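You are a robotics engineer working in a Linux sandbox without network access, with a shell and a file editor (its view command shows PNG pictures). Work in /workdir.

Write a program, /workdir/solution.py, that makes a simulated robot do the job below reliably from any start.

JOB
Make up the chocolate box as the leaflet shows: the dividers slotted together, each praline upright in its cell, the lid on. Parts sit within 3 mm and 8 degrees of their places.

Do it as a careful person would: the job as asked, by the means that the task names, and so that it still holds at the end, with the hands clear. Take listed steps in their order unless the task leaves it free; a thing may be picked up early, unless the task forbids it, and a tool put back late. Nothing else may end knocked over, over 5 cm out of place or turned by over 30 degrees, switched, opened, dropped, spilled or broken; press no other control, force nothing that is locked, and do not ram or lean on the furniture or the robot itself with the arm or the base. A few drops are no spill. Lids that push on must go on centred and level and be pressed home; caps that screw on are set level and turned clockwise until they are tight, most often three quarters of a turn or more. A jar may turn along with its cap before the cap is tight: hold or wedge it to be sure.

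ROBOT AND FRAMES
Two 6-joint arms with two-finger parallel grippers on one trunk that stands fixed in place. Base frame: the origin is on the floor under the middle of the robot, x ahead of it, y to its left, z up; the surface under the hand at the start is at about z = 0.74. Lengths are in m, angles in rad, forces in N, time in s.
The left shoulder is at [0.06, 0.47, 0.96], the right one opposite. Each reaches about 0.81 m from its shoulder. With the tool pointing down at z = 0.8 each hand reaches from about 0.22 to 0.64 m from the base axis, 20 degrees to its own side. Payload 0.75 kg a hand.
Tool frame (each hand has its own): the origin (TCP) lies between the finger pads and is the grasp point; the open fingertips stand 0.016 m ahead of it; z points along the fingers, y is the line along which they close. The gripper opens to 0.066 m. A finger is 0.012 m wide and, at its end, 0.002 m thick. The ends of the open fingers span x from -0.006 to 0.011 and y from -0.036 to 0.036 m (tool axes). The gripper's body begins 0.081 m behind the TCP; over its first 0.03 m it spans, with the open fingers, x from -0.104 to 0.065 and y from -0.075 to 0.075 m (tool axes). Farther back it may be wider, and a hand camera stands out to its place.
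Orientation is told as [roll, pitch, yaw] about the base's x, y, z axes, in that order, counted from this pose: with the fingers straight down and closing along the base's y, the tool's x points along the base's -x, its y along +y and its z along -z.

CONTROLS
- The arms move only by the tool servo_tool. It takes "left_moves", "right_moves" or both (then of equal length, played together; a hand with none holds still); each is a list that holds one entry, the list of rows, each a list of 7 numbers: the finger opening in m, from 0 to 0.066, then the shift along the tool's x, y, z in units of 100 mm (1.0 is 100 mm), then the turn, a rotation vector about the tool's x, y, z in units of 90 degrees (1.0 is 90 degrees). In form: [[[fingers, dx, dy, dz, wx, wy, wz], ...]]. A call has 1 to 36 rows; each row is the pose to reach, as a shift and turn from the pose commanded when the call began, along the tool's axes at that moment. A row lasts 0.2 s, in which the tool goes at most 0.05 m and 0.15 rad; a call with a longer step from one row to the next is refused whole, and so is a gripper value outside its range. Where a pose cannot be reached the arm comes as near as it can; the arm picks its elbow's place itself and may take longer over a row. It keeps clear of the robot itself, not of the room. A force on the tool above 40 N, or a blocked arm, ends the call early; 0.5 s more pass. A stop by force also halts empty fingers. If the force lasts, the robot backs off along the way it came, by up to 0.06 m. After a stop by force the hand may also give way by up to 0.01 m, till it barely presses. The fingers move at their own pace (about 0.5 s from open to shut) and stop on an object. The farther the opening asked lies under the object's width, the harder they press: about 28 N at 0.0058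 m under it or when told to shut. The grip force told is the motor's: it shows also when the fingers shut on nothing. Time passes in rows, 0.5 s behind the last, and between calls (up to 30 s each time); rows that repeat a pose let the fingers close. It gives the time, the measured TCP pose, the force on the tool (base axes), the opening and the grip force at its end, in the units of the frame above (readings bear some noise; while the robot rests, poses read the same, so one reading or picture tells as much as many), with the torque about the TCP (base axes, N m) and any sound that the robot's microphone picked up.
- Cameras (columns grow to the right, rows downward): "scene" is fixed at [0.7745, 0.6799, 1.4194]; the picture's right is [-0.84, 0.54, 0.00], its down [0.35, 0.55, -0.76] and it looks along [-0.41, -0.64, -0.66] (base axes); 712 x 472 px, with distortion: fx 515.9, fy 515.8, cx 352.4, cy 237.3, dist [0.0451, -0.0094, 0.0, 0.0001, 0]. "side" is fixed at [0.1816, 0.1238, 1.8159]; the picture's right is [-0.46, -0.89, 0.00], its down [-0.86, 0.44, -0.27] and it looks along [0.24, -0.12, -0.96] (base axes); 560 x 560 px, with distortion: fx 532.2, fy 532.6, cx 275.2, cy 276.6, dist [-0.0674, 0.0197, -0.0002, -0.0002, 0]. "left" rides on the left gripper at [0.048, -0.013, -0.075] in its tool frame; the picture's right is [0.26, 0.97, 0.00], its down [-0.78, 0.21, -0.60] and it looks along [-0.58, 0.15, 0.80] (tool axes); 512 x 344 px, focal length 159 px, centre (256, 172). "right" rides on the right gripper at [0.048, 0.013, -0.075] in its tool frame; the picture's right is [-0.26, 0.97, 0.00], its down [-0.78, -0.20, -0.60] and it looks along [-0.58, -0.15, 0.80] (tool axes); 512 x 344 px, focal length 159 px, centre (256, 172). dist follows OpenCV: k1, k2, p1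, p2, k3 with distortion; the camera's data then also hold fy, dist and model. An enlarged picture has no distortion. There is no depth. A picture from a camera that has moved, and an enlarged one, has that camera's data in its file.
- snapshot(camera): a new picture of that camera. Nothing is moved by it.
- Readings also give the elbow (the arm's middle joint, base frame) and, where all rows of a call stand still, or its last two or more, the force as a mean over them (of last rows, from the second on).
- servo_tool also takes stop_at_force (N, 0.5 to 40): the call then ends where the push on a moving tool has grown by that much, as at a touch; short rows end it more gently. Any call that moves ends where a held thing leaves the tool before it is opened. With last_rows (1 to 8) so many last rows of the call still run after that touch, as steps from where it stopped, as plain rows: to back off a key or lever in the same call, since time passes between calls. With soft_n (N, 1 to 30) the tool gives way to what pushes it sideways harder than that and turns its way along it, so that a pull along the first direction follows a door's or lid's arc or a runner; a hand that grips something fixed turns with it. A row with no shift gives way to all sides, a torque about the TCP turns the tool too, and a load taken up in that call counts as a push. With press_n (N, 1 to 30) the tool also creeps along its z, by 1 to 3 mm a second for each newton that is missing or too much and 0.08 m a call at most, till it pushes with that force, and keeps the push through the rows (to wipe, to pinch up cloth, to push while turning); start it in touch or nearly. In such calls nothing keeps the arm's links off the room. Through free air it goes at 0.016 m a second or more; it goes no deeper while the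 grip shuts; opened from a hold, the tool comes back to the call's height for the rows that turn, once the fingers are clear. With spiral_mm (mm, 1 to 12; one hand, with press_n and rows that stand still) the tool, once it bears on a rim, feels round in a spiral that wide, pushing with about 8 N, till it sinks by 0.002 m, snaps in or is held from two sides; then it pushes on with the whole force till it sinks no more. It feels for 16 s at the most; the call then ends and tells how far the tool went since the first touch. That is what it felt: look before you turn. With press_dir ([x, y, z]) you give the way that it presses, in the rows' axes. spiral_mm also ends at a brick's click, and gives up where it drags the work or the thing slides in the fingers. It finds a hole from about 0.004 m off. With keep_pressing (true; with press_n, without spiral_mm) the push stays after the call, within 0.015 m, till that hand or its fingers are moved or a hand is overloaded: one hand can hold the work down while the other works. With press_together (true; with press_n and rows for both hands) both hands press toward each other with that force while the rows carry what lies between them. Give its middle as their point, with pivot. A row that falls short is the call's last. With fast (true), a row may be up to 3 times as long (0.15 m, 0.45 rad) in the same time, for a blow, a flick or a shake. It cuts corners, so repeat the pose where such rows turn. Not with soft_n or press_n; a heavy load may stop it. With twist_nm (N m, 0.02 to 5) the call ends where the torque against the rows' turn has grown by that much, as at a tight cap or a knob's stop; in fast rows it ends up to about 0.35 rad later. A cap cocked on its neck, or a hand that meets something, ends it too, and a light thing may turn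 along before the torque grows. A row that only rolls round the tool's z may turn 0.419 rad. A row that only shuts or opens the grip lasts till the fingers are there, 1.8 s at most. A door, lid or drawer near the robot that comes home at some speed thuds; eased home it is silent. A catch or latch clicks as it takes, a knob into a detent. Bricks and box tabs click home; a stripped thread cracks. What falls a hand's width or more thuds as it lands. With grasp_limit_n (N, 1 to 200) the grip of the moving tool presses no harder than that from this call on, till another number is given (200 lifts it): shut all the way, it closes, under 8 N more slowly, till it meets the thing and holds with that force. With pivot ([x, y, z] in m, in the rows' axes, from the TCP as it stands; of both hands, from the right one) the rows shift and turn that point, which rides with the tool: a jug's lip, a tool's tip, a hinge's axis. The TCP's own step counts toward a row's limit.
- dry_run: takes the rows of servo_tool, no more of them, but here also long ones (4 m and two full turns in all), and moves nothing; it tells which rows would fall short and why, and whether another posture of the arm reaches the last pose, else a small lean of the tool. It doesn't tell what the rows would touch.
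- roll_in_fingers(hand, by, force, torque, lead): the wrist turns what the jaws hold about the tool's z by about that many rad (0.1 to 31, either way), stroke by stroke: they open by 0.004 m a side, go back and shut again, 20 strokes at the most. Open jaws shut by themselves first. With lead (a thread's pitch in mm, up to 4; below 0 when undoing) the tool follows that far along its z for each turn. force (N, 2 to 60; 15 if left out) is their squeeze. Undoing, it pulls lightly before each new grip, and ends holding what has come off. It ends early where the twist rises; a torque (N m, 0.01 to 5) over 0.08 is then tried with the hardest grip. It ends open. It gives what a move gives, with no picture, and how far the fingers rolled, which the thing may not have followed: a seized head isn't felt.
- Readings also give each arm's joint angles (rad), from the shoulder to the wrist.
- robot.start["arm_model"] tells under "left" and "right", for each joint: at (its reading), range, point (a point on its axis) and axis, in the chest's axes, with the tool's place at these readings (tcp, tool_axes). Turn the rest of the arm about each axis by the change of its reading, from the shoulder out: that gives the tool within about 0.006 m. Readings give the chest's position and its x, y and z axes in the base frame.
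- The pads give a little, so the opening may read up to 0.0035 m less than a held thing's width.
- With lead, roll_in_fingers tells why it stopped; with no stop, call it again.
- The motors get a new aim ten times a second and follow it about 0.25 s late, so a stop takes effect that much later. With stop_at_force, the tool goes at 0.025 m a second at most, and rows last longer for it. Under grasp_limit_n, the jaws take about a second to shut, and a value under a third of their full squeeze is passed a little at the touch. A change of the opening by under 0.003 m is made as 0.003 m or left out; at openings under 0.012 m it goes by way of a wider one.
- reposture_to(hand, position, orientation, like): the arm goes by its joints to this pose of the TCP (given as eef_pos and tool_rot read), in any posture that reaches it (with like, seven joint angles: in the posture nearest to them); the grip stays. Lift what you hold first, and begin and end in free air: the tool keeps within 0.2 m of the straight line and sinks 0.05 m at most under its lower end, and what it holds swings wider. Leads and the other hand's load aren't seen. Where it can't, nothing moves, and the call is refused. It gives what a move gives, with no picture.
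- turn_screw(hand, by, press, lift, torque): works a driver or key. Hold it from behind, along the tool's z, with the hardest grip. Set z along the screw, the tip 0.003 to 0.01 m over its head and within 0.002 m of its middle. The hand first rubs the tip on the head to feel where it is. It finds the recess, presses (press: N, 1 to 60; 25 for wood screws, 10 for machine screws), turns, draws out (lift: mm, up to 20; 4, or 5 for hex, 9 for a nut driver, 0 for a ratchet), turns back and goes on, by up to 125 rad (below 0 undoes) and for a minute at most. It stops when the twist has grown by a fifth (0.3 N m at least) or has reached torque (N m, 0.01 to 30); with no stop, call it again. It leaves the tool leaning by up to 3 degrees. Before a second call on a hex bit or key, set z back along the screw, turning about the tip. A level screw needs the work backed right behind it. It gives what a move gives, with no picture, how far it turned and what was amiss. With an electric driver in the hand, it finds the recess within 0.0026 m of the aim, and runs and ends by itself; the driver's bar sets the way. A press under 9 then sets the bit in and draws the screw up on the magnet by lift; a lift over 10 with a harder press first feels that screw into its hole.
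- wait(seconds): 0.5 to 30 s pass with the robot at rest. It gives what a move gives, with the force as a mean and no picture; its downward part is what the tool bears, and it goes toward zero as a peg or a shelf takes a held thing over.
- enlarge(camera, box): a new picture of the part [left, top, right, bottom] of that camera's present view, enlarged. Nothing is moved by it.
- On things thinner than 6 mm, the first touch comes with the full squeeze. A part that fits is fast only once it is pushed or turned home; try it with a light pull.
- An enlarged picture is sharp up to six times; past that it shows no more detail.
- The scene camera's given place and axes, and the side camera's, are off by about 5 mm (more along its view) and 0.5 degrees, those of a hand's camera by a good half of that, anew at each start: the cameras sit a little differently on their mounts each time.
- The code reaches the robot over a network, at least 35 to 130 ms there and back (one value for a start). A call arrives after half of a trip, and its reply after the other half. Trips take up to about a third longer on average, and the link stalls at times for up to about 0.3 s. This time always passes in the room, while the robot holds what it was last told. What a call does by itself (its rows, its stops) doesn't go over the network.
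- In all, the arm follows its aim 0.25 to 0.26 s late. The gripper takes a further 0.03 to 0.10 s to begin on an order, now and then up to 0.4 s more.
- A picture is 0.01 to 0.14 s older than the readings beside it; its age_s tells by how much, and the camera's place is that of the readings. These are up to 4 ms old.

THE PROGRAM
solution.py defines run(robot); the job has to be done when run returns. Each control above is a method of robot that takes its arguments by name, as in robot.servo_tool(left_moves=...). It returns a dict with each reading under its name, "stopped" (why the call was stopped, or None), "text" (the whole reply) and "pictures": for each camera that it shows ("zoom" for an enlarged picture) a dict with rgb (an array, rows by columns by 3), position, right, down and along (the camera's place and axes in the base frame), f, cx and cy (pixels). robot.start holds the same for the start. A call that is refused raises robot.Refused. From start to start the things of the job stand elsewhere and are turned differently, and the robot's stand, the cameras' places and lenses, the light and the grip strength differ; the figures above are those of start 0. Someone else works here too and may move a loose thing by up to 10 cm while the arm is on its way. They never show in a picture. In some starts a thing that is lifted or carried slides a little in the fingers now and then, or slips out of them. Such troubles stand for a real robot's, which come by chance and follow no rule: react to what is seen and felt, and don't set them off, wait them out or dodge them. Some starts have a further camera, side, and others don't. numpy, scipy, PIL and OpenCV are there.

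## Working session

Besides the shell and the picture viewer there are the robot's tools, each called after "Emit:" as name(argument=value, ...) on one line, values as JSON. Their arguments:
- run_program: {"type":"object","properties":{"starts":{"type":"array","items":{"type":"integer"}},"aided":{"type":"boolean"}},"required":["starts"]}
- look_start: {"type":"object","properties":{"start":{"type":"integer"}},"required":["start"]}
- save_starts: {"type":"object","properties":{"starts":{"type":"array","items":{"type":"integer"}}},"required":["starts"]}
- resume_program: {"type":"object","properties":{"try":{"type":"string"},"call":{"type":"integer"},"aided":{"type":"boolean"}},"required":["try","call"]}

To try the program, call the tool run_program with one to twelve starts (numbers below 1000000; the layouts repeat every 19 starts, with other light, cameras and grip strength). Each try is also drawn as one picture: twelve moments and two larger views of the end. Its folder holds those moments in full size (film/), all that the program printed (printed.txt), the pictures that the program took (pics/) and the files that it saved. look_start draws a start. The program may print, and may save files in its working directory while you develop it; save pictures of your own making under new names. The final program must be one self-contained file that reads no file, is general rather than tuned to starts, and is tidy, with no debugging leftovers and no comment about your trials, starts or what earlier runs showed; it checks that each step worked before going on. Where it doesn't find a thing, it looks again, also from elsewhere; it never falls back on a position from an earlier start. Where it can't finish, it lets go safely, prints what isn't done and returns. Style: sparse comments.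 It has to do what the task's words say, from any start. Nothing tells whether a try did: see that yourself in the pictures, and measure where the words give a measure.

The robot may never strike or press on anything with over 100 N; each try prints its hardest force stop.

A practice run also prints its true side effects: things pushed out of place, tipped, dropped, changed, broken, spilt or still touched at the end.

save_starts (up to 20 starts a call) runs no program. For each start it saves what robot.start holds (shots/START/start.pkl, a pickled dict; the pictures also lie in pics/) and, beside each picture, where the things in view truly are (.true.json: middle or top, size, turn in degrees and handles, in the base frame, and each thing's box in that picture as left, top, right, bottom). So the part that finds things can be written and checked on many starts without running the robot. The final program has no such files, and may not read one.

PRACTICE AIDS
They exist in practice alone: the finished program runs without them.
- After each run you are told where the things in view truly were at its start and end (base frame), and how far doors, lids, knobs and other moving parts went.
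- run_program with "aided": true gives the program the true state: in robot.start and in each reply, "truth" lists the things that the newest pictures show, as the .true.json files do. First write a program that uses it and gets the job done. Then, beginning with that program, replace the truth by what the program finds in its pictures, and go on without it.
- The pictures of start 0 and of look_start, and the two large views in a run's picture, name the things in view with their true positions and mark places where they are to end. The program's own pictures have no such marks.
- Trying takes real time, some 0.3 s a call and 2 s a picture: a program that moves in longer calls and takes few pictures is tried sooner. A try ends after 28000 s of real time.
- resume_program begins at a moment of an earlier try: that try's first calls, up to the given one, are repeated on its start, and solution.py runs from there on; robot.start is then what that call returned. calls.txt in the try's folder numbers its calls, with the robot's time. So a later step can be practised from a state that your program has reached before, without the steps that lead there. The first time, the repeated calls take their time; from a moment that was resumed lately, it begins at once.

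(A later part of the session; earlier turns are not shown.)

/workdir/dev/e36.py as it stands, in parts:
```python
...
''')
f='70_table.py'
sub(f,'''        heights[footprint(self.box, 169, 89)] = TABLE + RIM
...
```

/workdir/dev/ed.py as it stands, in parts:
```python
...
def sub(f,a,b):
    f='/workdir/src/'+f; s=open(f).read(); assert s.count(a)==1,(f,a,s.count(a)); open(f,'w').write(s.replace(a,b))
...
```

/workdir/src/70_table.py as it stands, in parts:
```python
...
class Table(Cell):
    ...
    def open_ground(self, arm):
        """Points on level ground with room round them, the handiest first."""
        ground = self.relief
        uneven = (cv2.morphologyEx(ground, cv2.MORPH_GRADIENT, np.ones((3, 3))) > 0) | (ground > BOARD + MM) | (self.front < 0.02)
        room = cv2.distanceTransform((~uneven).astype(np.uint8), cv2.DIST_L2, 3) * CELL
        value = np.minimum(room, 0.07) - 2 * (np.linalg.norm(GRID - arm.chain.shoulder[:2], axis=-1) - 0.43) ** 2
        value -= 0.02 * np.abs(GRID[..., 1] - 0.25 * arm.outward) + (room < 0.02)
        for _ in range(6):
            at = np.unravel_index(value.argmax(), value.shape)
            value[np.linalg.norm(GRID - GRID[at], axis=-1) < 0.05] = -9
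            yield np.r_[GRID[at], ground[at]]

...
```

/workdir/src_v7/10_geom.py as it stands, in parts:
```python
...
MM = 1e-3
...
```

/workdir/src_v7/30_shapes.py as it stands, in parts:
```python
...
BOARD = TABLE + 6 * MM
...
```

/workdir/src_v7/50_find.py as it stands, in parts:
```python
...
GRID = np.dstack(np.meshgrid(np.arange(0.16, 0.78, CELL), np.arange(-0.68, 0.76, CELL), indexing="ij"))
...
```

```bash
cd /workdir && cat src/80_pralines.py
```

```text
# ---------------------------------------------------------------- pralines

FAR_ROW, NEAR_ROW = (RED, GOLD, BLUE, WHITE), (BLUE, WHITE, GOLD, RED)
GENTLE = 4
PACKING_DEPTH, TURNING_DEPTH = -1 * MM, 4 * MM
YAWS = np.arange(0, 360, 7.5) * DEG
UPRIGHT = 14 * DEG
IN_CELL = (4 * MM, 4 * MM, 0.3 * MM, 0.01, 0.01, 1e-3)


def around(centre, R, depth):
    """Tool pose whose fingertips reach depth past the centre."""
    return Pose(centre - R @ (PAD - [0, 0, depth]), R)


def cell_clearance(place, points):
    """How far the lowest of these points (box axes) stays above what surrounds a cell; the short dividers turn at a touch."""
    inside = (np.abs(points[:, :2] - place.p[:2]) < np.array([16.5, 18]) * MM).all(1)
    over_wall = (np.abs(points[:, :2]) > np.array([78, 38]) * MM).any(1)
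    return (points[:, 2] - np.where(over_wall, RIM, np.where(inside, FLOOR, FLOOR + DIVIDER_HEIGHT))).min()


class PralineWork:
    """Finds the pralines, stands fallen ones up and sets them in their cells."""

    def __init__(self, table):
        self.table, self.arm = table, table.right
        self.loose, self.held, self.errand, self.lost_at, self.delivered = [], None, None, None, False
        self.grips = 0

    def choose_hand(self, point):
        """The right hand, unless the point is a stretch for it and nearer to the left one."""
        to_left, to_right = (norm((point - arm.chain.shoulder)[:2]) for arm in self.table.arms)
        self.arm, other = self.table.arms if to_right > max(to_left, 0.68) else self.table.arms[::-1]
        self.table.park(other)
        return self.arm

    # ------------------------------------------------------------ looking

    def examine(self, point):
        table, arm = self.table, self.choose_hand(point)
        table.chart()
        poses = [table.viewpoint(arm, point, 0.17, side, slant) for side, slant in ((0, 0), (0.8, 0.4), (-0.8, 0.4), (0.4, 0.4), (-0.4, 0.4), (0, 0.5))]
        poses = [pose for pose in poses if pose and table.clearance(pose, WIDE) > 0.02]

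        def worth(pair):
            a, b = ((pose @ arm.mount).p - point for pose in pair)
            return min(norm(a / norm(a) - b / norm(b)), 0.6) - 1.5 * (norm(a) + norm(b))

        arm.opening = WIDE
        views = [table.zoom(arm, [point], 0.03) for pose in max(combinations(poses, 2), key=worth, default=poses) if table.visit(arm, pose)]
        if not views:
            log('no view of',point*1e3)  #DBG
            return None
        sweet = Praline(views, point)
        log('examine',[v.n for v in views],(point*1e3).round(),sweet.colour,sweet.pose.p*1e3,round(sweet.pose.tilt/DEG),round(sweet.quality,2),round(sweet.fit.share,2)); [keep(v,[(PRALINE[sweet.colour],sweet.pose)],[sweet.fit]) for v in views]  #DBG
        return sweet if sweet.real and abs(sweet.pose.p[2] - TABLE - 0.014) < 0.012 else None

    def note(self, sweet):
        if sweet and all(norm(sweet.pose.p - other.pose.p) > 0.015 for other in self.loose):
            self.loose.append(sweet)
        self.table.sweets = [each.pose.p for each in self.loose]

    def forget(self, sweet):
        self.loose = [each for each in self.loose if each is not sweet]
        self.note(None)

    def collect(self, points, tried):
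        """Examines these places until all pralines are known; tells whether they are."""
        missing = 8 - sum(shape in PRALINE.values() for shape, _ in self.table.packed)
        for point in points:
            known = [(sweet.pose.p, 0.018) for sweet in self.loose] + [(other, 0.01) for other in tried]
            if len(self.loose) < missing and all(norm((point - other)[:2]) > near for other, near in known):
                tried.append(point)
                self.note(self.examine(point))
        return len(self.loose) >= missing

    def search(self, near=None):
        table, tried = self.table, []
        near = np.r_[table.right.chain.shoulder[:2] + [0.38, 0.25] if near is None else near[:2], TABLE]
        arm = self.choose_hand(near)
        arm.opening, self.lost_at = WIDE, None
        for views in table.searches(arm, near):
            table.box = table.box_in(views) or table.box
            if self.collect(table.sweets_in(views), tried):
                return True
            self.choose_hand(near)
        return False

    def take_stock(self):
        if not self.collect(list(self.table.sweets), []):
            self.search()

    # ------------------------------------------------------------ taking

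    def holds(self):
        return self.arm.opening == 0 and 0.018 < self.arm.gap < 0.031

    def close_on(self, pose, tool):
        arm = self.arm
        arm.opening = 0.038
        arm.line(tool + UP * 0.02, tool + UP * 0.012, step=0.008)
        arm.line(tool, step=0.006)
        arm.trim(tool, PAD, (1.2, 1.2, 0.9), 12)
        self.held = Pose(arm.pose.inv @ pose.p * [1, 0, 1], arm.pose.R.T @ pose.R)
        arm.grip(0, grasp_limit_n=GENTLE)
        self.grips += 1
        log('  gripped',round(arm.gap*1e3,1),self.held.p*1e3,arm.reply[arm.side+'_grip_force'])  #DBG
        if not self.holds():
            arm.grip(0.038)
            arm.line(arm.pose + UP * 0.03)

    def take(self, sweet, R, depth, errand):
        """Lifts a praline off the table; errand is what is to be done with it."""
        table, arm, centre = self.table, self.arm, sweet.pose.p
        self.forget(sweet)
        arm.opening, self.lost_at, self.errand = 0.05, centre, errand
        table.travel(arm, around(centre, R, depth) + UP * 0.035)
        view = table.zoom(arm, [centre], 0.028)
        seen = Praline([view], centre, [sweet.colour], [sweet.pose.R[:, 2]], 2 * MM)
        log('take',sweet.colour,view.n,(seen.pose.p-centre)*1e3,round(seen.pose.tilt/DEG),round(seen.quality,2),round(seen.fit.share,2)); keep(view,[(PRALINE[sweet.colour],seen.pose)],[seen.fit])  #DBG
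        if seen.real:
            ray = seen.pose.p - view.pose.p
            centre = seen.pose.p + ray * 0.75 * (centre - seen.pose.p)[2] / ray[2]
            self.close_on(Pose(centre, sweet.pose.R), around(centre, R, depth))
        if self.holds():
            arm.line(arm.pose + UP * 0.012, arm.pose + UP * 0.045, step=0.012)

    def can_work(self, tool):
        return self.table.clearance(tool, 0.04) > 1.5 * MM and self.arm.can(tool, 0.59) and self.arm.can(tool + UP * 0.045, 0.59)

    def awkwardness(self, tool):
        arm = self.arm
        return (max(arm.stretch(tool) - 0.55, 0) / 0.025) ** 2 + 0.3 * wrap(heading(tool.R[:, 1]) - np.pi / 2 - arm.bearing(tool.p)) ** 2

    # ------------------------------------------------------------ standing up

    def stand_up(self, sweet):
        """Takes a praline to a free spot, as near to upright as one turn of the wrist allows."""
        axis, options = sweet.pose.R[:, 2], []
        self.choose_hand(sweet.pose.p)
        for yaw in YAWS:
            for lean in np.r_[-40:30:10, 30:56:5] * DEG:
                R = pointing_down(yaw, lean)
                cost = 6 * (R[:, 1] @ axis) ** 2 + self.awkwardness(around(sweet.pose.p, R, TURNING_DEPTH)) + lean ** 2
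                for end in np.arange(-40, 46, 5) * DEG:
                    left = np.arccos(np.clip((pointing_down(yaw, end) @ R.T @ axis)[2], -1, 1))
                    options.append((cost + 8 * left + end ** 2, yaw, lean, end))
        self.table.chart(sweet.pose.p)
        can_take = cache(lambda yaw, lean: self.can_work(around(sweet.pose.p, pointing_down(yaw, lean), TURNING_DEPTH)))
        spot = cache(self.free_spot)
        for _, yaw, lean, end in sorted(options):
            if can_take(yaw, lean) and spot(end):
                log('stand_up',round(sweet.pose.tilt/DEG),(np.array([yaw,lean,end])/DEG).round(),spot(end)[0]*1e3)  #DBG
                return self.take(sweet, pointing_down(yaw, lean), TURNING_DEPTH, partial(self.set_down, sweet.colour, *spot(end)))
        return self.stand_up(self.in_the_way(sweet))

    def in_the_way(self, sweet):
        """The praline that lies where the leaning hand has to be."""
        to_sweet = sweet.pose.p - self.arm.chain.shoulder
        hand = sweet.pose.p - about_z(heading(to_sweet)) @ [0.08, 0, 0]
        nearer = [each for each in self.loose if norm(each.pose.p - self.arm.chain.shoulder) < norm(to_sweet) and norm(each.pose.p - hand) < 0.1]
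        if not nearer:
            raise Trouble("a praline is out of reach")
        return min(nearer, key=lambda each: norm(each.pose.p - hand))

    def free_spot(self, lean):
        """A point on open ground, and tool axes with this lean that reach it."""
        for point in self.table.open_ground(self.arm):
            tools = [around(point + UP * 0.014, pointing_down(yaw, lean), TURNING_DEPTH) for yaw in YAWS[::2]]
            for tool in sorted(tools, key=self.awkwardness)[:12]:
                if self.can_work(tool):
                    return point, tool.R
        return None

    def set_down(self, colour, point, R):
        arm = self.arm
        lower = -corners(PRALINE[colour], Pose(R=R @ self.held.R))[:, 2].min()
        tool = Pose(point + UP * (lower + 2 * MM) - R @ self.held.p, R)
        arm.carry(tool + UP * 0.05)
        arm.line(tool, step=0.008)
        arm.trim(tool, PAD, (9, 9, 1.5), 4)
        arm.grip(0.04)
        arm.line(arm.pose + UP * 0.04)
        sweet = self.examine(point + UP * CUP_HEIGHT)
        if sweet and sweet.pose.tilt < 30 * DEG:
            sweet.pose = Pose(sweet.pose.p)
        self.note(sweet)
        self.lost_at, self.grips = None if sweet else point, 0

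    # ------------------------------------------------------------ packing

    def cells(self):
        """Colours and places in the leaflet's order, as seen from the robot."""
        leftward = 1 if self.table.box.R[1, 0] > 0 else -1
        return [(colour, Pose([leftward * (0.06 - 0.04 * k), leftward * side * 0.02, FLOOR + CUP_HEIGHT]))
                for side, row in ((-1, FAR_ROW), (1, NEAR_ROW)) for k, colour in enumerate(row)]

    def lowering(self, place, tool, gap=0.025):
        """The tool raised till its slightly opened fingers clear the cell, and by how much; leaning, it wanders more."""
        spare = 0.5 * MM + 4 * MM * norm(tool.R[:2, 2])
        rise = max(0, spare - cell_clearance(place, (self.table.box.inv @ tool) @ finger_points(max(gap, 0.025) + 0.0035)))
        return tool + UP * rise, rise

    def plan(self, sweet, place):
        """Cost and tool axes for taking and for setting down, with the same lean."""
        table, options = self.table, []
        table.chart(sweet.pose.p)
        for lean in np.arange(0, 41, 5) * DEG:
            ends = [self.lowering(place, around(table.box @ place.p, pointing_down(yaw, lean), PACKING_DEPTH)) for yaw in table.box.yaw + YAWS[::2]]
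            ends = sorted([(self.awkwardness(tool) + fall / (4 * MM), tool) for tool, fall in ends], key=lambda each: each[0])
            starts = sorted([around(sweet.pose.p, pointing_down(yaw, lean), PACKING_DEPTH) for yaw in YAWS[::2]], key=self.awkwardness)
            end = next((each for each in ends[:8] if self.arm.can(each[1], 0.595) and self.arm.can(each[1] + UP * 0.045, 0.595)), None)
            start = next((tool for tool in starts[:14] if self.can_work(tool)), None)
            if start and end:
                options.append((end[0] + 0.5 * self.awkwardness(start) + 5 * lean ** 2, start.R, end[1].R))
        return min(options, key=lambda option: option[0], default=None)

    def pack(self, colour, place):
        self.delivered, self.grips = False, 0
        for _ in range(40):
            try:
                if self.holds():
                    self.errand()
                elif self.delivered:
                    if self.settle(colour, place):
                        return self.table.packed.append((PRALINE[colour], place))
                elif self.lost_at is not None:
                    self.delivered = not self.search(self.lost_at) and self.locate(colour, place) is not None
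                else:
                    self.fetch(colour, place)
            except Stopped:
                self.lost_at = self.arm.pose.p
        raise Trouble("a praline could not be set in its cell")

    def fetch(self, colour, place):
        fitting = [sweet for sweet in self.loose if sweet.colour == colour and sweet.pose.tilt < UPRIGHT]
        tipped = [sweet for sweet in self.loose if sweet.pose.tilt >= UPRIGHT]
        if not fitting and tipped:
            return self.stand_up(min(tipped, key=lambda each: (each.colour != colour, each.pose.tilt)))
        if not fitting:
            self.loose = []
            if not self.search() and all(sweet.colour != colour for sweet in self.loose):
                raise Trouble("a praline is not found")
            return None
        sweet = min(fitting, key=lambda each: norm(each.pose.p - self.table.right.chain.shoulder))
        sweet.pose = Pose(sweet.pose.p)
        self.choose_hand(sweet.pose.p)
        plan = self.plan(sweet, place)
        if plan is None or plan[0] > 12 and norm(sweet.pose.p - self.arm.chain.shoulder) > 0.65:
            return self.stand_up(sweet)
        log('PACK',colour,place.p*1e3,round(plan[0],1),[(np.array([heading(R[:,1])-np.pi/2-self.table.box.yaw,np.arccos(-R[2,2])])/DEG).round() for R in plan[1:]])  #DBG
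        return self.take(sweet, plan[1], PACKING_DEPTH + min(self.grips, 3) * MM, partial(self.put, colour, place, plan[2]))

    def see_box(self, arm, things=()):
        table = self.table
        fit = table.track_box(table.zoom(arm, corners(BOX, table.box)), things)
        if fit.share > 0.5:
            table.box = fit.pose
        return fit.share > 0.5

    def put(self, colour, place, R):
        table, arm = self.table, self.arm
        arm.carry(Pose(table.box @ place.p + UP * 0.045 - R @ self.held.p, R))
        guess = along_axis(arm.pose @ self.held.p, arm.pose.R @ self.held.R[:, 2])
        if not self.see_box(arm, [(PRALINE[colour], guess)]):
            table.chart()
            point = next(table.open_ground(arm))
            self.errand = partial(self.set_down, colour, point, pointing_down(arm.bearing(point), np.arccos(-R[2, 2])))
            self.errand()
            return table.bring_box(arm)
        view = table.zoom(arm, [guess.p], 0.016)
        fit = Fit.best([view], PRALINE[colour], [guess, guess + UP * -0.004], [CUP, colour], (1.5 * MM,) * 3 + (0.06, 0.06, 1e-3), (5, 2.5, 1.5, 1))
        log('  in hand',view.n,round(arm.gap*1e3,1),self.held.p*1e3,arm.pose.inv@fit.pose.p*1e3,round(fit.pose.tilt/DEG),round(fit.share,2)); keep(view,[(PRALINE[colour],fit.pose)],[fit])  #DBG
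        if fit.share > 0.4:
            self.held.p = arm.pose.inv @ fit.pose.p * [1, 0.5, 1]
        return self.release(place, R)

    def release(self, place, R):
        table, arm = self.table, self.arm
        at = self.held.p - [0.4 * MM, 0, 0]
        tool, fall = self.lowering(place, Pose(table.box @ place.p + UP * 1.5 * MM - R @ at, R), arm.gap)
        self.delivered = True
        for attempt in range(3):
            if attempt:
                arm.line(arm.pose + UP * 0.03, step=0.008)
                arm.anchor()
            goal = tool + UP * (0.5 + attempt) * MM
            arm.line(goal + UP * 0.012, step=0.008)
            arm.trim(goal + UP * 0.012, at, (1, 1, 2), 6)
            arm.line(goal, step=0.004)
            if arm.trim(goal, at, (0.6, 0.6, 1), 12):
                break
        log('  release',round(fall*1e3+1.5,1),(table.box.inv@(arm.pose@at)-place.p)*1e3,arm.force)  #DBG
        arm.relax(arm.gap + 0.0032)
        log('  opened',round(arm.gap*1e3,1),(table.box.inv@(arm.pose@at)-place.p)*1e3)  #DBG
        arm.line(arm.pose + UP * 0.02, step=0.007)
        arm.opening = WIDE
        arm.line(arm.pose + UP * 0.03)

    def in_cell(self, views, colour, place):
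        box = self.table.box
        others = [(BOX, box)] + [(shape, box @ at) for shape, at in self.table.packed if norm(at.p - place.p) > MM]
        return Fit(views, PRALINE[colour], box @ place, [CUP, colour], IN_CELL, (6, 3, 1.5, 1), others=others)

    def locate(self, colour, place):
        """Where the praline stands in its cell, or None."""
        table, arm = self.table, self.arm
        for side in (None, 0, 0.7, -0.7):
            if side is not None:
                arm.opening = WIDE
                table.visit(arm, table.viewpoint(arm, table.box @ place.p, 0.16, side))
            if not self.see_box(arm):
                table.find_box(arm)
                continue
            view = table.zoom(arm, [table.box @ place.p], 0.02)
            fit = self.in_cell([view], colour, place)
            log('  LANDED',colour,view.n,(table.box.inv@fit.pose.p-place.p)*1e3,round(fit.share,2),fit.count,true_miss(table,colour,place)); keep(view,[(PRALINE[colour],fit.pose)],[fit])  #DBG
            if fit.share > 0.3:
                return fit.pose
        return None

    def settle(self, colour, place):
        """Tells whether the praline stands in its cell."""
        pose = self.locate(colour, place)
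        self.delivered, self.lost_at = False, None if pose else self.table.box.p
        return pose is not None

    # ------------------------------------------------------------ centring, with the left hand

    def off_centre(self, tolerance):
        """Colours, places and misses of the pralines that stand off the middle of their cells."""
        table = self.table
        views = table.overlook(lambda: [table.viewpoint(table.left, table.box.p + UP * RIM, 0.21, side, ahead=0.25) for side in (0, 0.4, -0.4)])
        fits = [(colour, place, self.in_cell(views, colour, place)) for colour, place in self.cells()]
        misses = [(colour, place, (table.box.inv @ fit.pose.p - place.p) * [1, 1, 0]) for colour, place, fit in fits if fit.share > 0.25]
        for c,p,f in fits: log(' CELL',c,views[0].n,views[1].n,p.p[:2]*1e3,(table.box.inv@f.pose.p-p.p)*1e3,round(f.share,2),f.count,true_miss(table,c,p)); [keep(v,[(PRALINE[c],f.pose)],[f]) for v in views]  #DBG
        return [each for each in misses if norm(each[2]) > tolerance]

    def nudge(self, colour, place, miss):
        """Takes the dome loosely between the fingertips, as low as the cell allows, and closes them over the middle."""
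        table, arm = self.table, self.table.left
        radii, heights = np.array(DOMES[colour]).T * MM
        yaw = round(heading(miss) / (45 * DEG)) * 45 * DEG
        for height in np.arange(4 * MM, heights[-1] - 2 * MM, 0.3 * MM):
            gap = 2 * np.interp(height, heights, radii) + 2.6 * MM
            ways = [around(place.p + UP * height, pointing_down(yaw + side * 90 * DEG), 0) for side in (-1, 1)]
            if min(cell_clearance(place, (tool + shift) @ finger_points(gap)) for tool in ways for shift in (0, 0.7 * miss)) > -MM:
                break
        tool = max(ways, key=lambda way: (arm.can(table.box @ way, 0.6), (table.box @ way).R[:, 0] @ (arm.chain.shoulder - table.box.p)))
        arm.opening = gap
        table.travel(arm, table.box @ (tool + 0.7 * miss) + UP * 0.03)
        if not self.see_box(arm):
            return
        for shift, tries in ((0.7 * miss + UP * 0.012, 12), (0.7 * miss, 3), (0, 8)):
            arm.line(table.box @ (tool + shift), step=0.004)
            arm.trim(table.box @ (tool + shift), PAD, (0.6, 0.6, 0.8), tries)
            log('  nudge at',(table.box.inv@(arm.pose@PAD)-place.p)*1e3,(arm.pose@PAD-table.box@(tool+shift)@PAD)*1e3,round(arm.gap*1e3,1),arm.force)  #DBG
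        arm.relax(gap - 5 * MM, grasp_limit_n=GENTLE)
        grabbed=arm.gap,arm.reply['left_grip_force']  #DBG
        arm.relax(max(gap, arm.gap + 0.0032))
        log('  NUDGE',colour,place.p[:2]*1e3,miss*1e3,round(yaw/DEG),round(height*1e3,1),round(gap*1e3,1),round(grabbed[0]*1e3,1),grabbed[1],(table.box.inv@(arm.pose@PAD)-place.p)*1e3,round(arm.gap*1e3,1),arm.reply['left_grip_force'])  #DBG
        arm.line(arm.pose + UP * 0.015, arm.pose + UP * 0.04, step=0.007)
```

```bash
cd /workdir && cat src/85_lid.py src/90_run.py; cat dev/chk.py; head -3 dev/r035.txt
```

```text
# ---------------------------------------------------------------- the lid

LID_PLACE = flat(0, 0, 17.5 * MM, 0)
BY_BOW = pinch(0, 0, LID_HEIGHT + 2 * MM, 0)
HANGING = (4 * MM, 1 * MM, 3 * MM, 2 * DEG, 3 * DEG, 1 * DEG)
WIDELY = (10, 6, 3, 1.5, 1)


class LidStep:
    """The left hand takes the lid by its bow and presses it on, while the right hand's camera follows the box."""

    def __init__(self, table):
        self.table, self.arm = table, table.left
        self.held, self.bridge, self.on_box = BY_BOW.inv, None, False

    def run(self):
        for _ in range(14):
            try:
                if self.holds():
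                    self.put_on()
                elif self.bridge is None:
                    self.prepare()
                elif not self.on_box:
                    self.fetch()
                elif self.inspect():
                    return
            except Stopped:
                continue
        raise Trouble("the lid could not be put on")

    def holds(self):
        return self.arm.opening == 0 and 0.01 < self.arm.gap < 0.024

    def tool(self, depth, out=0.0, tilt=0.0):
        """Holds the lid's corner next to the arm so many mm under the rim and out from the box, lower than the rest by tilt mm."""
        box = turned_like(self.table.box, flat(0, 0, 0, self.arm.bearing(self.table.box.p)))
        x, y = np.where((box.inv @ self.arm.chain.shoulder)[:2] > 0, 1, -1)
        corner = np.array([83 * x, 43 * y, 0]) * MM
        slant = turn([-y * tilt / 86, x * tilt / 166, 0])
        return box @ Pose(corner + np.array([out * x, out * y, -depth]) * MM + UP * RIM, slant) @ Pose(-corner) @ self.held.inv

    def in_reach(self):
        return all(self.arm.can(self.tool(depth, -5), 0.595) for depth in (-45, 12))

    def watch(self, things=()):
        """The box as the right hand's camera sees it, or None."""
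        table = self.table
        fit = table.track_box(table.zoom(table.right, corners(BOX, table.box)), things)
        return level(fit.pose, TABLE) if fit.share > 0.5 else None

    def prepare(self):
        """The lid will hide the box from the left camera, so both cameras measure it beforehand."""
        table, arm = self.table, self.arm
        table.station()
        if self.in_reach():
            arm.opening = WIDE
            table.travel(arm, self.tool(-30))
            own, other = table.close_up(arm, BOX, level(table.box, TABLE), [RED], LEVEL, others=table.contents(table.box)), self.watch()
            if own.share > 0.5 and other:
                table.box = level(own.pose, own.pose.p[2])
                self.bridge = table.box @ other.inv
                return
        table.recover_box()

    def find(self):
        table, arm = self.table, self.arm
        arm.opening = WIDE
        for views in table.searches(arm, table.lid.p if table.lid else arm.chain.shoulder * [1, 1, 0] + [0.3, -0.08, TABLE]):
            guess = table.lid_in(views)
            if guess:
                table.visit(arm, table.viewpoint(arm, guess.p + UP * LID_HEIGHT, 0.2))
                fit = table.close_up(arm, LID, guess, [RED], RESTING, WIDELY)
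                if fit.share > 0.5:
                    table.lid = fit.pose
                    return
        raise Trouble("the lid is not found")

    def fetch(self):
        table, arm = self.table, self.arm
        self.find()
        ways = [way for way in both_ways(table.lid) if arm.can(way @ BY_BOW + UP * 0.05, 0.6)]
        if not ways:
            raise Trouble("the lid is out of reach")
        lid = min(ways, key=lambda way: abs(wrap(way.yaw - arm.bearing(way.p))))
        arm.opening = 0.04
        table.travel(arm, lid @ BY_BOW + UP * 0.04)
        fit = table.close_up(arm, LID, lid, [RED], RESTING, WIDELY)
        if fit.share > 0.5:
            goal = fit.pose @ BY_BOW
            arm.line(goal + UP * 0.02, goal, step=0.008)
            arm.trim(goal, PAD, (1.5, 1, 1), 8)
            self.held = arm.pose.inv @ fit.pose
            arm.grip(0, grasp_limit_n=200)
            log('lid gripped',arm.gap,arm.reply['left_grip_force'],self.held)  #DBG
            if self.holds():
                arm.line(arm.pose + UP * 0.02, arm.pose + UP * 0.07, step=0.012)
            else:
                arm.grip(0.04)

    def measure(self):
        """Measures the lid in the hand and the box under it; tells whether both were seen."""
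        table, arm = self.table, self.arm
        fit = table.close_up(arm, LID, arm.pose @ self.held, [RED], HANGING, WIDELY)
        if fit.share > 0.5:
            self.held = arm.pose.inv @ fit.pose
        box = self.watch([(LID, arm.pose @ self.held)])
        log('  held',self.held)  #DBG
        if box:
            table.box = self.bridge @ box
        else:
            table.recover_box()
        return box is not None

    def put_on(self):
        """Hooks one corner over the box, draws it snug, levels the lid and presses it home."""
        table, arm = self.table, self.arm
        table.station()
        if not self.in_reach():
            return table.recover_box()
        arm.carry(self.tool(-45))
        table.lid = level(table.box, TABLE)
        if not self.measure():
            return None
        arm.line(self.tool(-6, 4.5, 8), step=0.008)
        if not self.measure():
            return None
        arm.trim(self.tool(-6, 4.5, 8), self.held.p, (1.2, 1.2, 1.5), 6)
        arm.line(self.tool(5, 4.5, 8), step=0.003)
        arm.trim(self.tool(5, 4.5, 8), self.held.p, (1.5, 1.5, 1), 4)
        log('  hooked',self.tool(5,4.5,8).inv@arm.pose,arm.force,true_lid(table))  #DBG
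        home = self.tool(12.5, -5)
        arm.line(self.tool(5, -3, 8), self.tool(5, -5), home, step=0.002)
        log('  down',home.inv@arm.pose,arm.force,true_lid(table))  #DBG
        if arm.pose.p[2] - home.p[2] > 5 * MM:
            return arm.line(arm.pose + UP * 0.015, arm.pose + UP * 0.05, step=0.005)
        self.on_box = True
        arm.line(home + UP * -0.011, step=0.002)
        arm.send([arm.aim] * 3)
        log('  pressed',home.inv@arm.pose,arm.force,true_lid(table))  #DBG
        arm.line(home + UP * MM, step=0.004)
        arm.grip(0.034)
        return arm.line(arm.pose + UP * 0.04, step=0.01)

    def inspect(self):
        """Tells whether the lid lies level, right down on the box."""
        table, arm = self.table, self.arm
        arm.opening = WIDE
        table.visit(arm, table.viewpoint(arm, table.box.p + UP * RIM, 0.22, slant=0.3))
        lid = table.close_up(arm, LID, table.box @ LID_PLACE, [RED], RESTING, WIDELY, [(BOX, table.box)])
        box = table.close_up(arm, BOX, level(lid.pose, table.box.p[2]), [RED], LEVEL, (4, 2, 1), [(LID, lid.pose)])
        miss = (box.pose @ LID_PLACE).inv @ lid.pose
        log('LID',miss,round(lid.share,2),round(box.share,2),true_lid(table))  #DBG
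        self.on_box = lid.share > 0.5 and abs(miss.p[2]) < 3 * MM and miss.tilt < 2.2 * DEG
        return self.on_box


# ---------------------------------------------------------------- the job

def steps(table):
    sweets, shorts = PralineWork(table), [DividerStep(table, SHORT, place) for place in SHORT_PLACES]

    def set_out():
        table.park(table.right)
        table.spot = table.work_spot()
        table.bring_box(table.left)
        table.park(table.left)
        table.station()

    def pralines():
        for colour, place in sweets.cells():
            if all(norm(place.p - other.p) > MM for _, other in table.packed):
                sweets.pack(colour, place)

    def squaring():
        table.station()
        for tolerance in np.linspace(2.3, 3.2, 6) * MM:
            for short in shorts:
                short.straighten()
            misses = sweets.off_centre(tolerance)
            if not misses:
                return
            for miss in misses:
                with suppress(Stopped):
                    sweets.nudge(*miss)
        raise Trouble("a praline could not be centred")

    return [("finding the box", table.calibrate), ("finding the parts", table.take_stock), ("finding the pralines", sweets.take_stock),
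            ("bringing the box within reach", set_out), ("the long divider", DividerStep(table, LONG, LONG_PLACE).run),
            *[(f"short divider {k + 1}", short.run) for k, short in enumerate(shorts)],
            ("the pralines", pralines), ("checking the filling", squaring), ("the lid", LidStep(table).run)]


def persist(step):
    for _ in range(2):
        try:
            return step()
        except Stopped:
            continue
    return step()


def run(robot):
    table = Table(robot)
    left_to_do = steps(table)
    try:
        while left_to_do:
            table.tag=left_to_do[0][0]; log('STEP',table.tag,table.left.reply['t'])  #DBG
            persist(left_to_do[0][1])
            left_to_do.pop(0)
        print("The chocolate box is made up.")
    except (Trouble, robot.Refused) as trouble:
        import traceback; log(traceback.format_exc())  #DBG
        print(f"Stopped: {trouble}. Not done: {', '.join(name for name, _ in left_to_do)}.")
    except Exception: import traceback; log(traceback.format_exc()); print(traceback.format_exc()[-300:])  #DBG
    for arm in table.arms:
        try:
            persist(partial(table.let_go, arm))
        except (Trouble, robot.Refused) as trouble:
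            print(f"The {arm.side} hand is not clear: {trouble}.")
    dump(table)  #DBG
# usage: chk.py file ; lines: start | box x y yaw | 8 pralines x y (order red gold blue white blue white gold red)
import sys,re,glob,numpy as np
np.set_printoptions(precision=1,suppress=True,linewidth=200)
C='RGBWBWGR'; ALL=[]
for l in open(sys.argv[1]):
    v=[float(x) for x in l.replace('|',' ').split()]
    if not v: continue
    s,bx,by,yaw=v[:4]; P=np.array(v[4:]).reshape(-1,2); a=np.radians(yaw)
    if np.sin(a)<0: a+=np.pi
    R=np.array([[np.cos(a),-np.sin(a)],[np.sin(a),np.cos(a)]]); L=(P-[bx,by])@R
    cells=np.array([(60-40*k,side*20) for side in (-1,1) for k in range(4)])
    idx=[np.linalg.norm(L-c,axis=1).argmin() for c in cells]; E=L[idx]-cells
    ok=''.join(C[i] for i in idx)=='RGBWBWGR'
    rot=(E[:,1]*cells[:,0]-E[:,0]*cells[:,1]).sum()/(cells**2).sum(); rot=np.clip(rot,-.0087,.0087); E2=E-rot*np.c_[-cells[:,1],cells[:,0]]
    print(int(s),'order',ok,'r',np.linalg.norm(E2,axis=1),'mean(base)',E2.mean(0)@R.T,'sd',E2.std(0))
    ALL.append(E2@R.T)
A=np.array(ALL); print('base: mean',A.mean((0,1)),'sd',A.std((0,1)).round(2).tolist(),'within-run sd',(A-A.mean(1,keepdims=True)).std((0,1)).round(2).tolist(),'run-mean sd',A.mean(1).std(0).round(2).tolist())
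123 316 21 91 | 336 81 335 41 296 80 337 -39 337 1 296 40 296 1 296 -40
124 317 28 90 | 336 88 297 9 297 89 336 -33 336 7 298 50 337 49 296 -32
126 362 69 151 | 320 115 369 41 300 82 335 63 389 78 424 57 354 96 405 23
```

```bash
cd /workdir && cp -r src src_v8 && cat > dev/e60.py <<'EOF'
from ed import *
sub('70_table.py', """        uneven = (cv2.morphologyEx(ground, cv2.MORPH_GRADIENT, np.ones((3, 3))) > 0) | (ground > BOARD + MM) | (self.front < 0.02)
""", """        uneven = (cv2.morphologyEx(ground, cv2.MORPH_GRADIENT, np.ones((3, 3))) > 0) | (ground > BOARD + MM)
        uneven |= (self.front < 0.02) | (np.abs(GRID[..., 1]) > abs(arm.chain.shoulder[1]))
""")
sub('70_table.py', '"""Points on level ground with room round them, the handiest first."""', '"""Points between the shoulders on level ground with room round them, the handiest first."""')
EOF
cd dev && cat ed.py && PYTHONPATH=. python3 e60.py && cd .. && grep -n "uneven" src/70_table.py && python3 build.py dev && cat build.py && cat dev/hdr.py
```

```text
import re
def sub(f,a,b):
    f='/workdir/src/'+f; s=open(f).read(); assert s.count(a)==1,(f,a,s.count(a)); open(f,'w').write(s.replace(a,b))
def func(f,name,new):
    """replace a whole function or method"""
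    f='/workdir/src/'+f; L=open(f).read().split('\n')
    i=[k for k,l in enumerate(L) if re.match(r'\s*def '+name+r'\(',l) and len(l)-len(l.lstrip())<=4]; assert len(i)==1,(name,i); i=i[0]
    ind=len(L[i])-len(L[i].lstrip()); j=i+1
    while j<len(L) and (not L[j].strip() or len(L[j])-len(L[j].lstrip())>ind): j+=1
    while not L[j-1].strip(): j-=1
    if new is None: L[i:j+(1 if ind else 2)]=[]
    else: L[i:j]=new.strip('\n').split('\n')
    open(f,'w').write('\n'.join(L))
78:        uneven = (cv2.morphologyEx(ground, cv2.MORPH_GRADIENT, np.ones((3, 3))) > 0) | (ground > BOARD + MM)
79:        uneven |= (self.front < 0.02) | (np.abs(GRID[..., 1]) > abs(arm.chain.shoulder[1]))
80:        room = cv2.distanceTransform((~uneven).astype(np.uint8), cv2.DIST_L2, 3) * CELL
2224 lines
"""build.py [dev|final] [extra files]: joins src/*.py into solution.py; #DBG lines are for development only."""
import sys,glob
mode=sys.argv[1]; fs=sorted(glob.glob('/workdir/src/*.py'))
txt=[open(f).read() for f in fs]
if mode=='final':
    out=''.join(l for l in ''.join(txt).splitlines(True) if '#DBG' not in l).rstrip()+'\n'
else:
    out=txt[0]+open('/workdir/dev/hdr.py').read()+''.join(txt[1:])+''.join(open(f).read() for f in sys.argv[2:])
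open('/workdir/solution.py','w').write(out); compile(out,'s','exec'); print(len(out.splitlines()),'lines')
import pickle,time
np.set_printoptions(suppress=True,linewidth=200,precision=2)
GM=[];LAG=[];TRIM=[];PICS=[];LOG=[]
Pose.__repr__=lambda s:'<%s %s>'%((s.p*1e3).round(1),np.degrees(turn_of(s.R)).round(1))
def log(*a):
    LOG.append(' '.join(str(round(x,3)) if isinstance(x,float) else str(x) for x in a))
    try: open('log.txt','a').write(LOG[-1]+'\n')
    except Exception: pass
def _name(s):
    s=list(s)
    return [k for k,v in globals().items() if k.isupper() and (isinstance(v,list) or hasattr(v,'parts')) and k not in('PICS','LOG') and len(list(v))>1 and list(v)[0] is s[0]][:1]
def keep(view,items=(),fits=()):
    PICS[view.n].setdefault('drawn',[]).append(dict(pose=(view.pose.p,view.pose.R),items=[(_name(s),p.p,p.R) for s,p in items],marks=[e for f in fits for v,P,e,n in getattr(f,'marks',[]) if v is view]))
def dump(c,**kw):
    pickle.dump(dict(pics=PICS,lag=LAG,log=LOG,cal=[(a.offsets,a.mount.p,a.mount.R) for a in c.arms],box=c.box and (c.box.p,c.box.R),**kw),open('z.pkl','wb'))
def _truth(table):
    try: return table.robot.snapshot(camera='scene').get('truth') if 'truth' in table.robot.start else None
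    except Exception: return None
def true_miss(table,colour,place):
    T=_truth(table)
    if not T: return ''
    b=[t for t in T if t['name']=='chocolate box']
    if not b: return 'nobox'
    B=turned_like(flat(*b[0]['centre'][:2],TABLE,b[0]['yaw']*DEG),table.box); B=flat(*B.p,B.yaw+np.clip(wrap(table.box.yaw-B.yaw),-.4*DEG,.4*DEG))
    P=[(B.inv@np.array(t['centre'])-place.p,t['tilt']) for t in T if 'praline' in t['name']]
    p=min(P,key=lambda p:norm(p[0][:2]),default=None)
    S=[round(wrap(t['yaw']-b[0]['yaw']-90,180)) for t in T if 'short' in t['name'] and norm(np.array(t['centre'])-b[0]['centre'])<.06]
    return 'TRUE',p and ((p[0][:2]*1e3).round(1).tolist(),p[1]),S
def true_lid(table):
    return [(t['centre'],t['yaw'],t['tilt']) for t in _truth(table) or [] if t['name'] in('chocolate box','chocolate box lid')]
```

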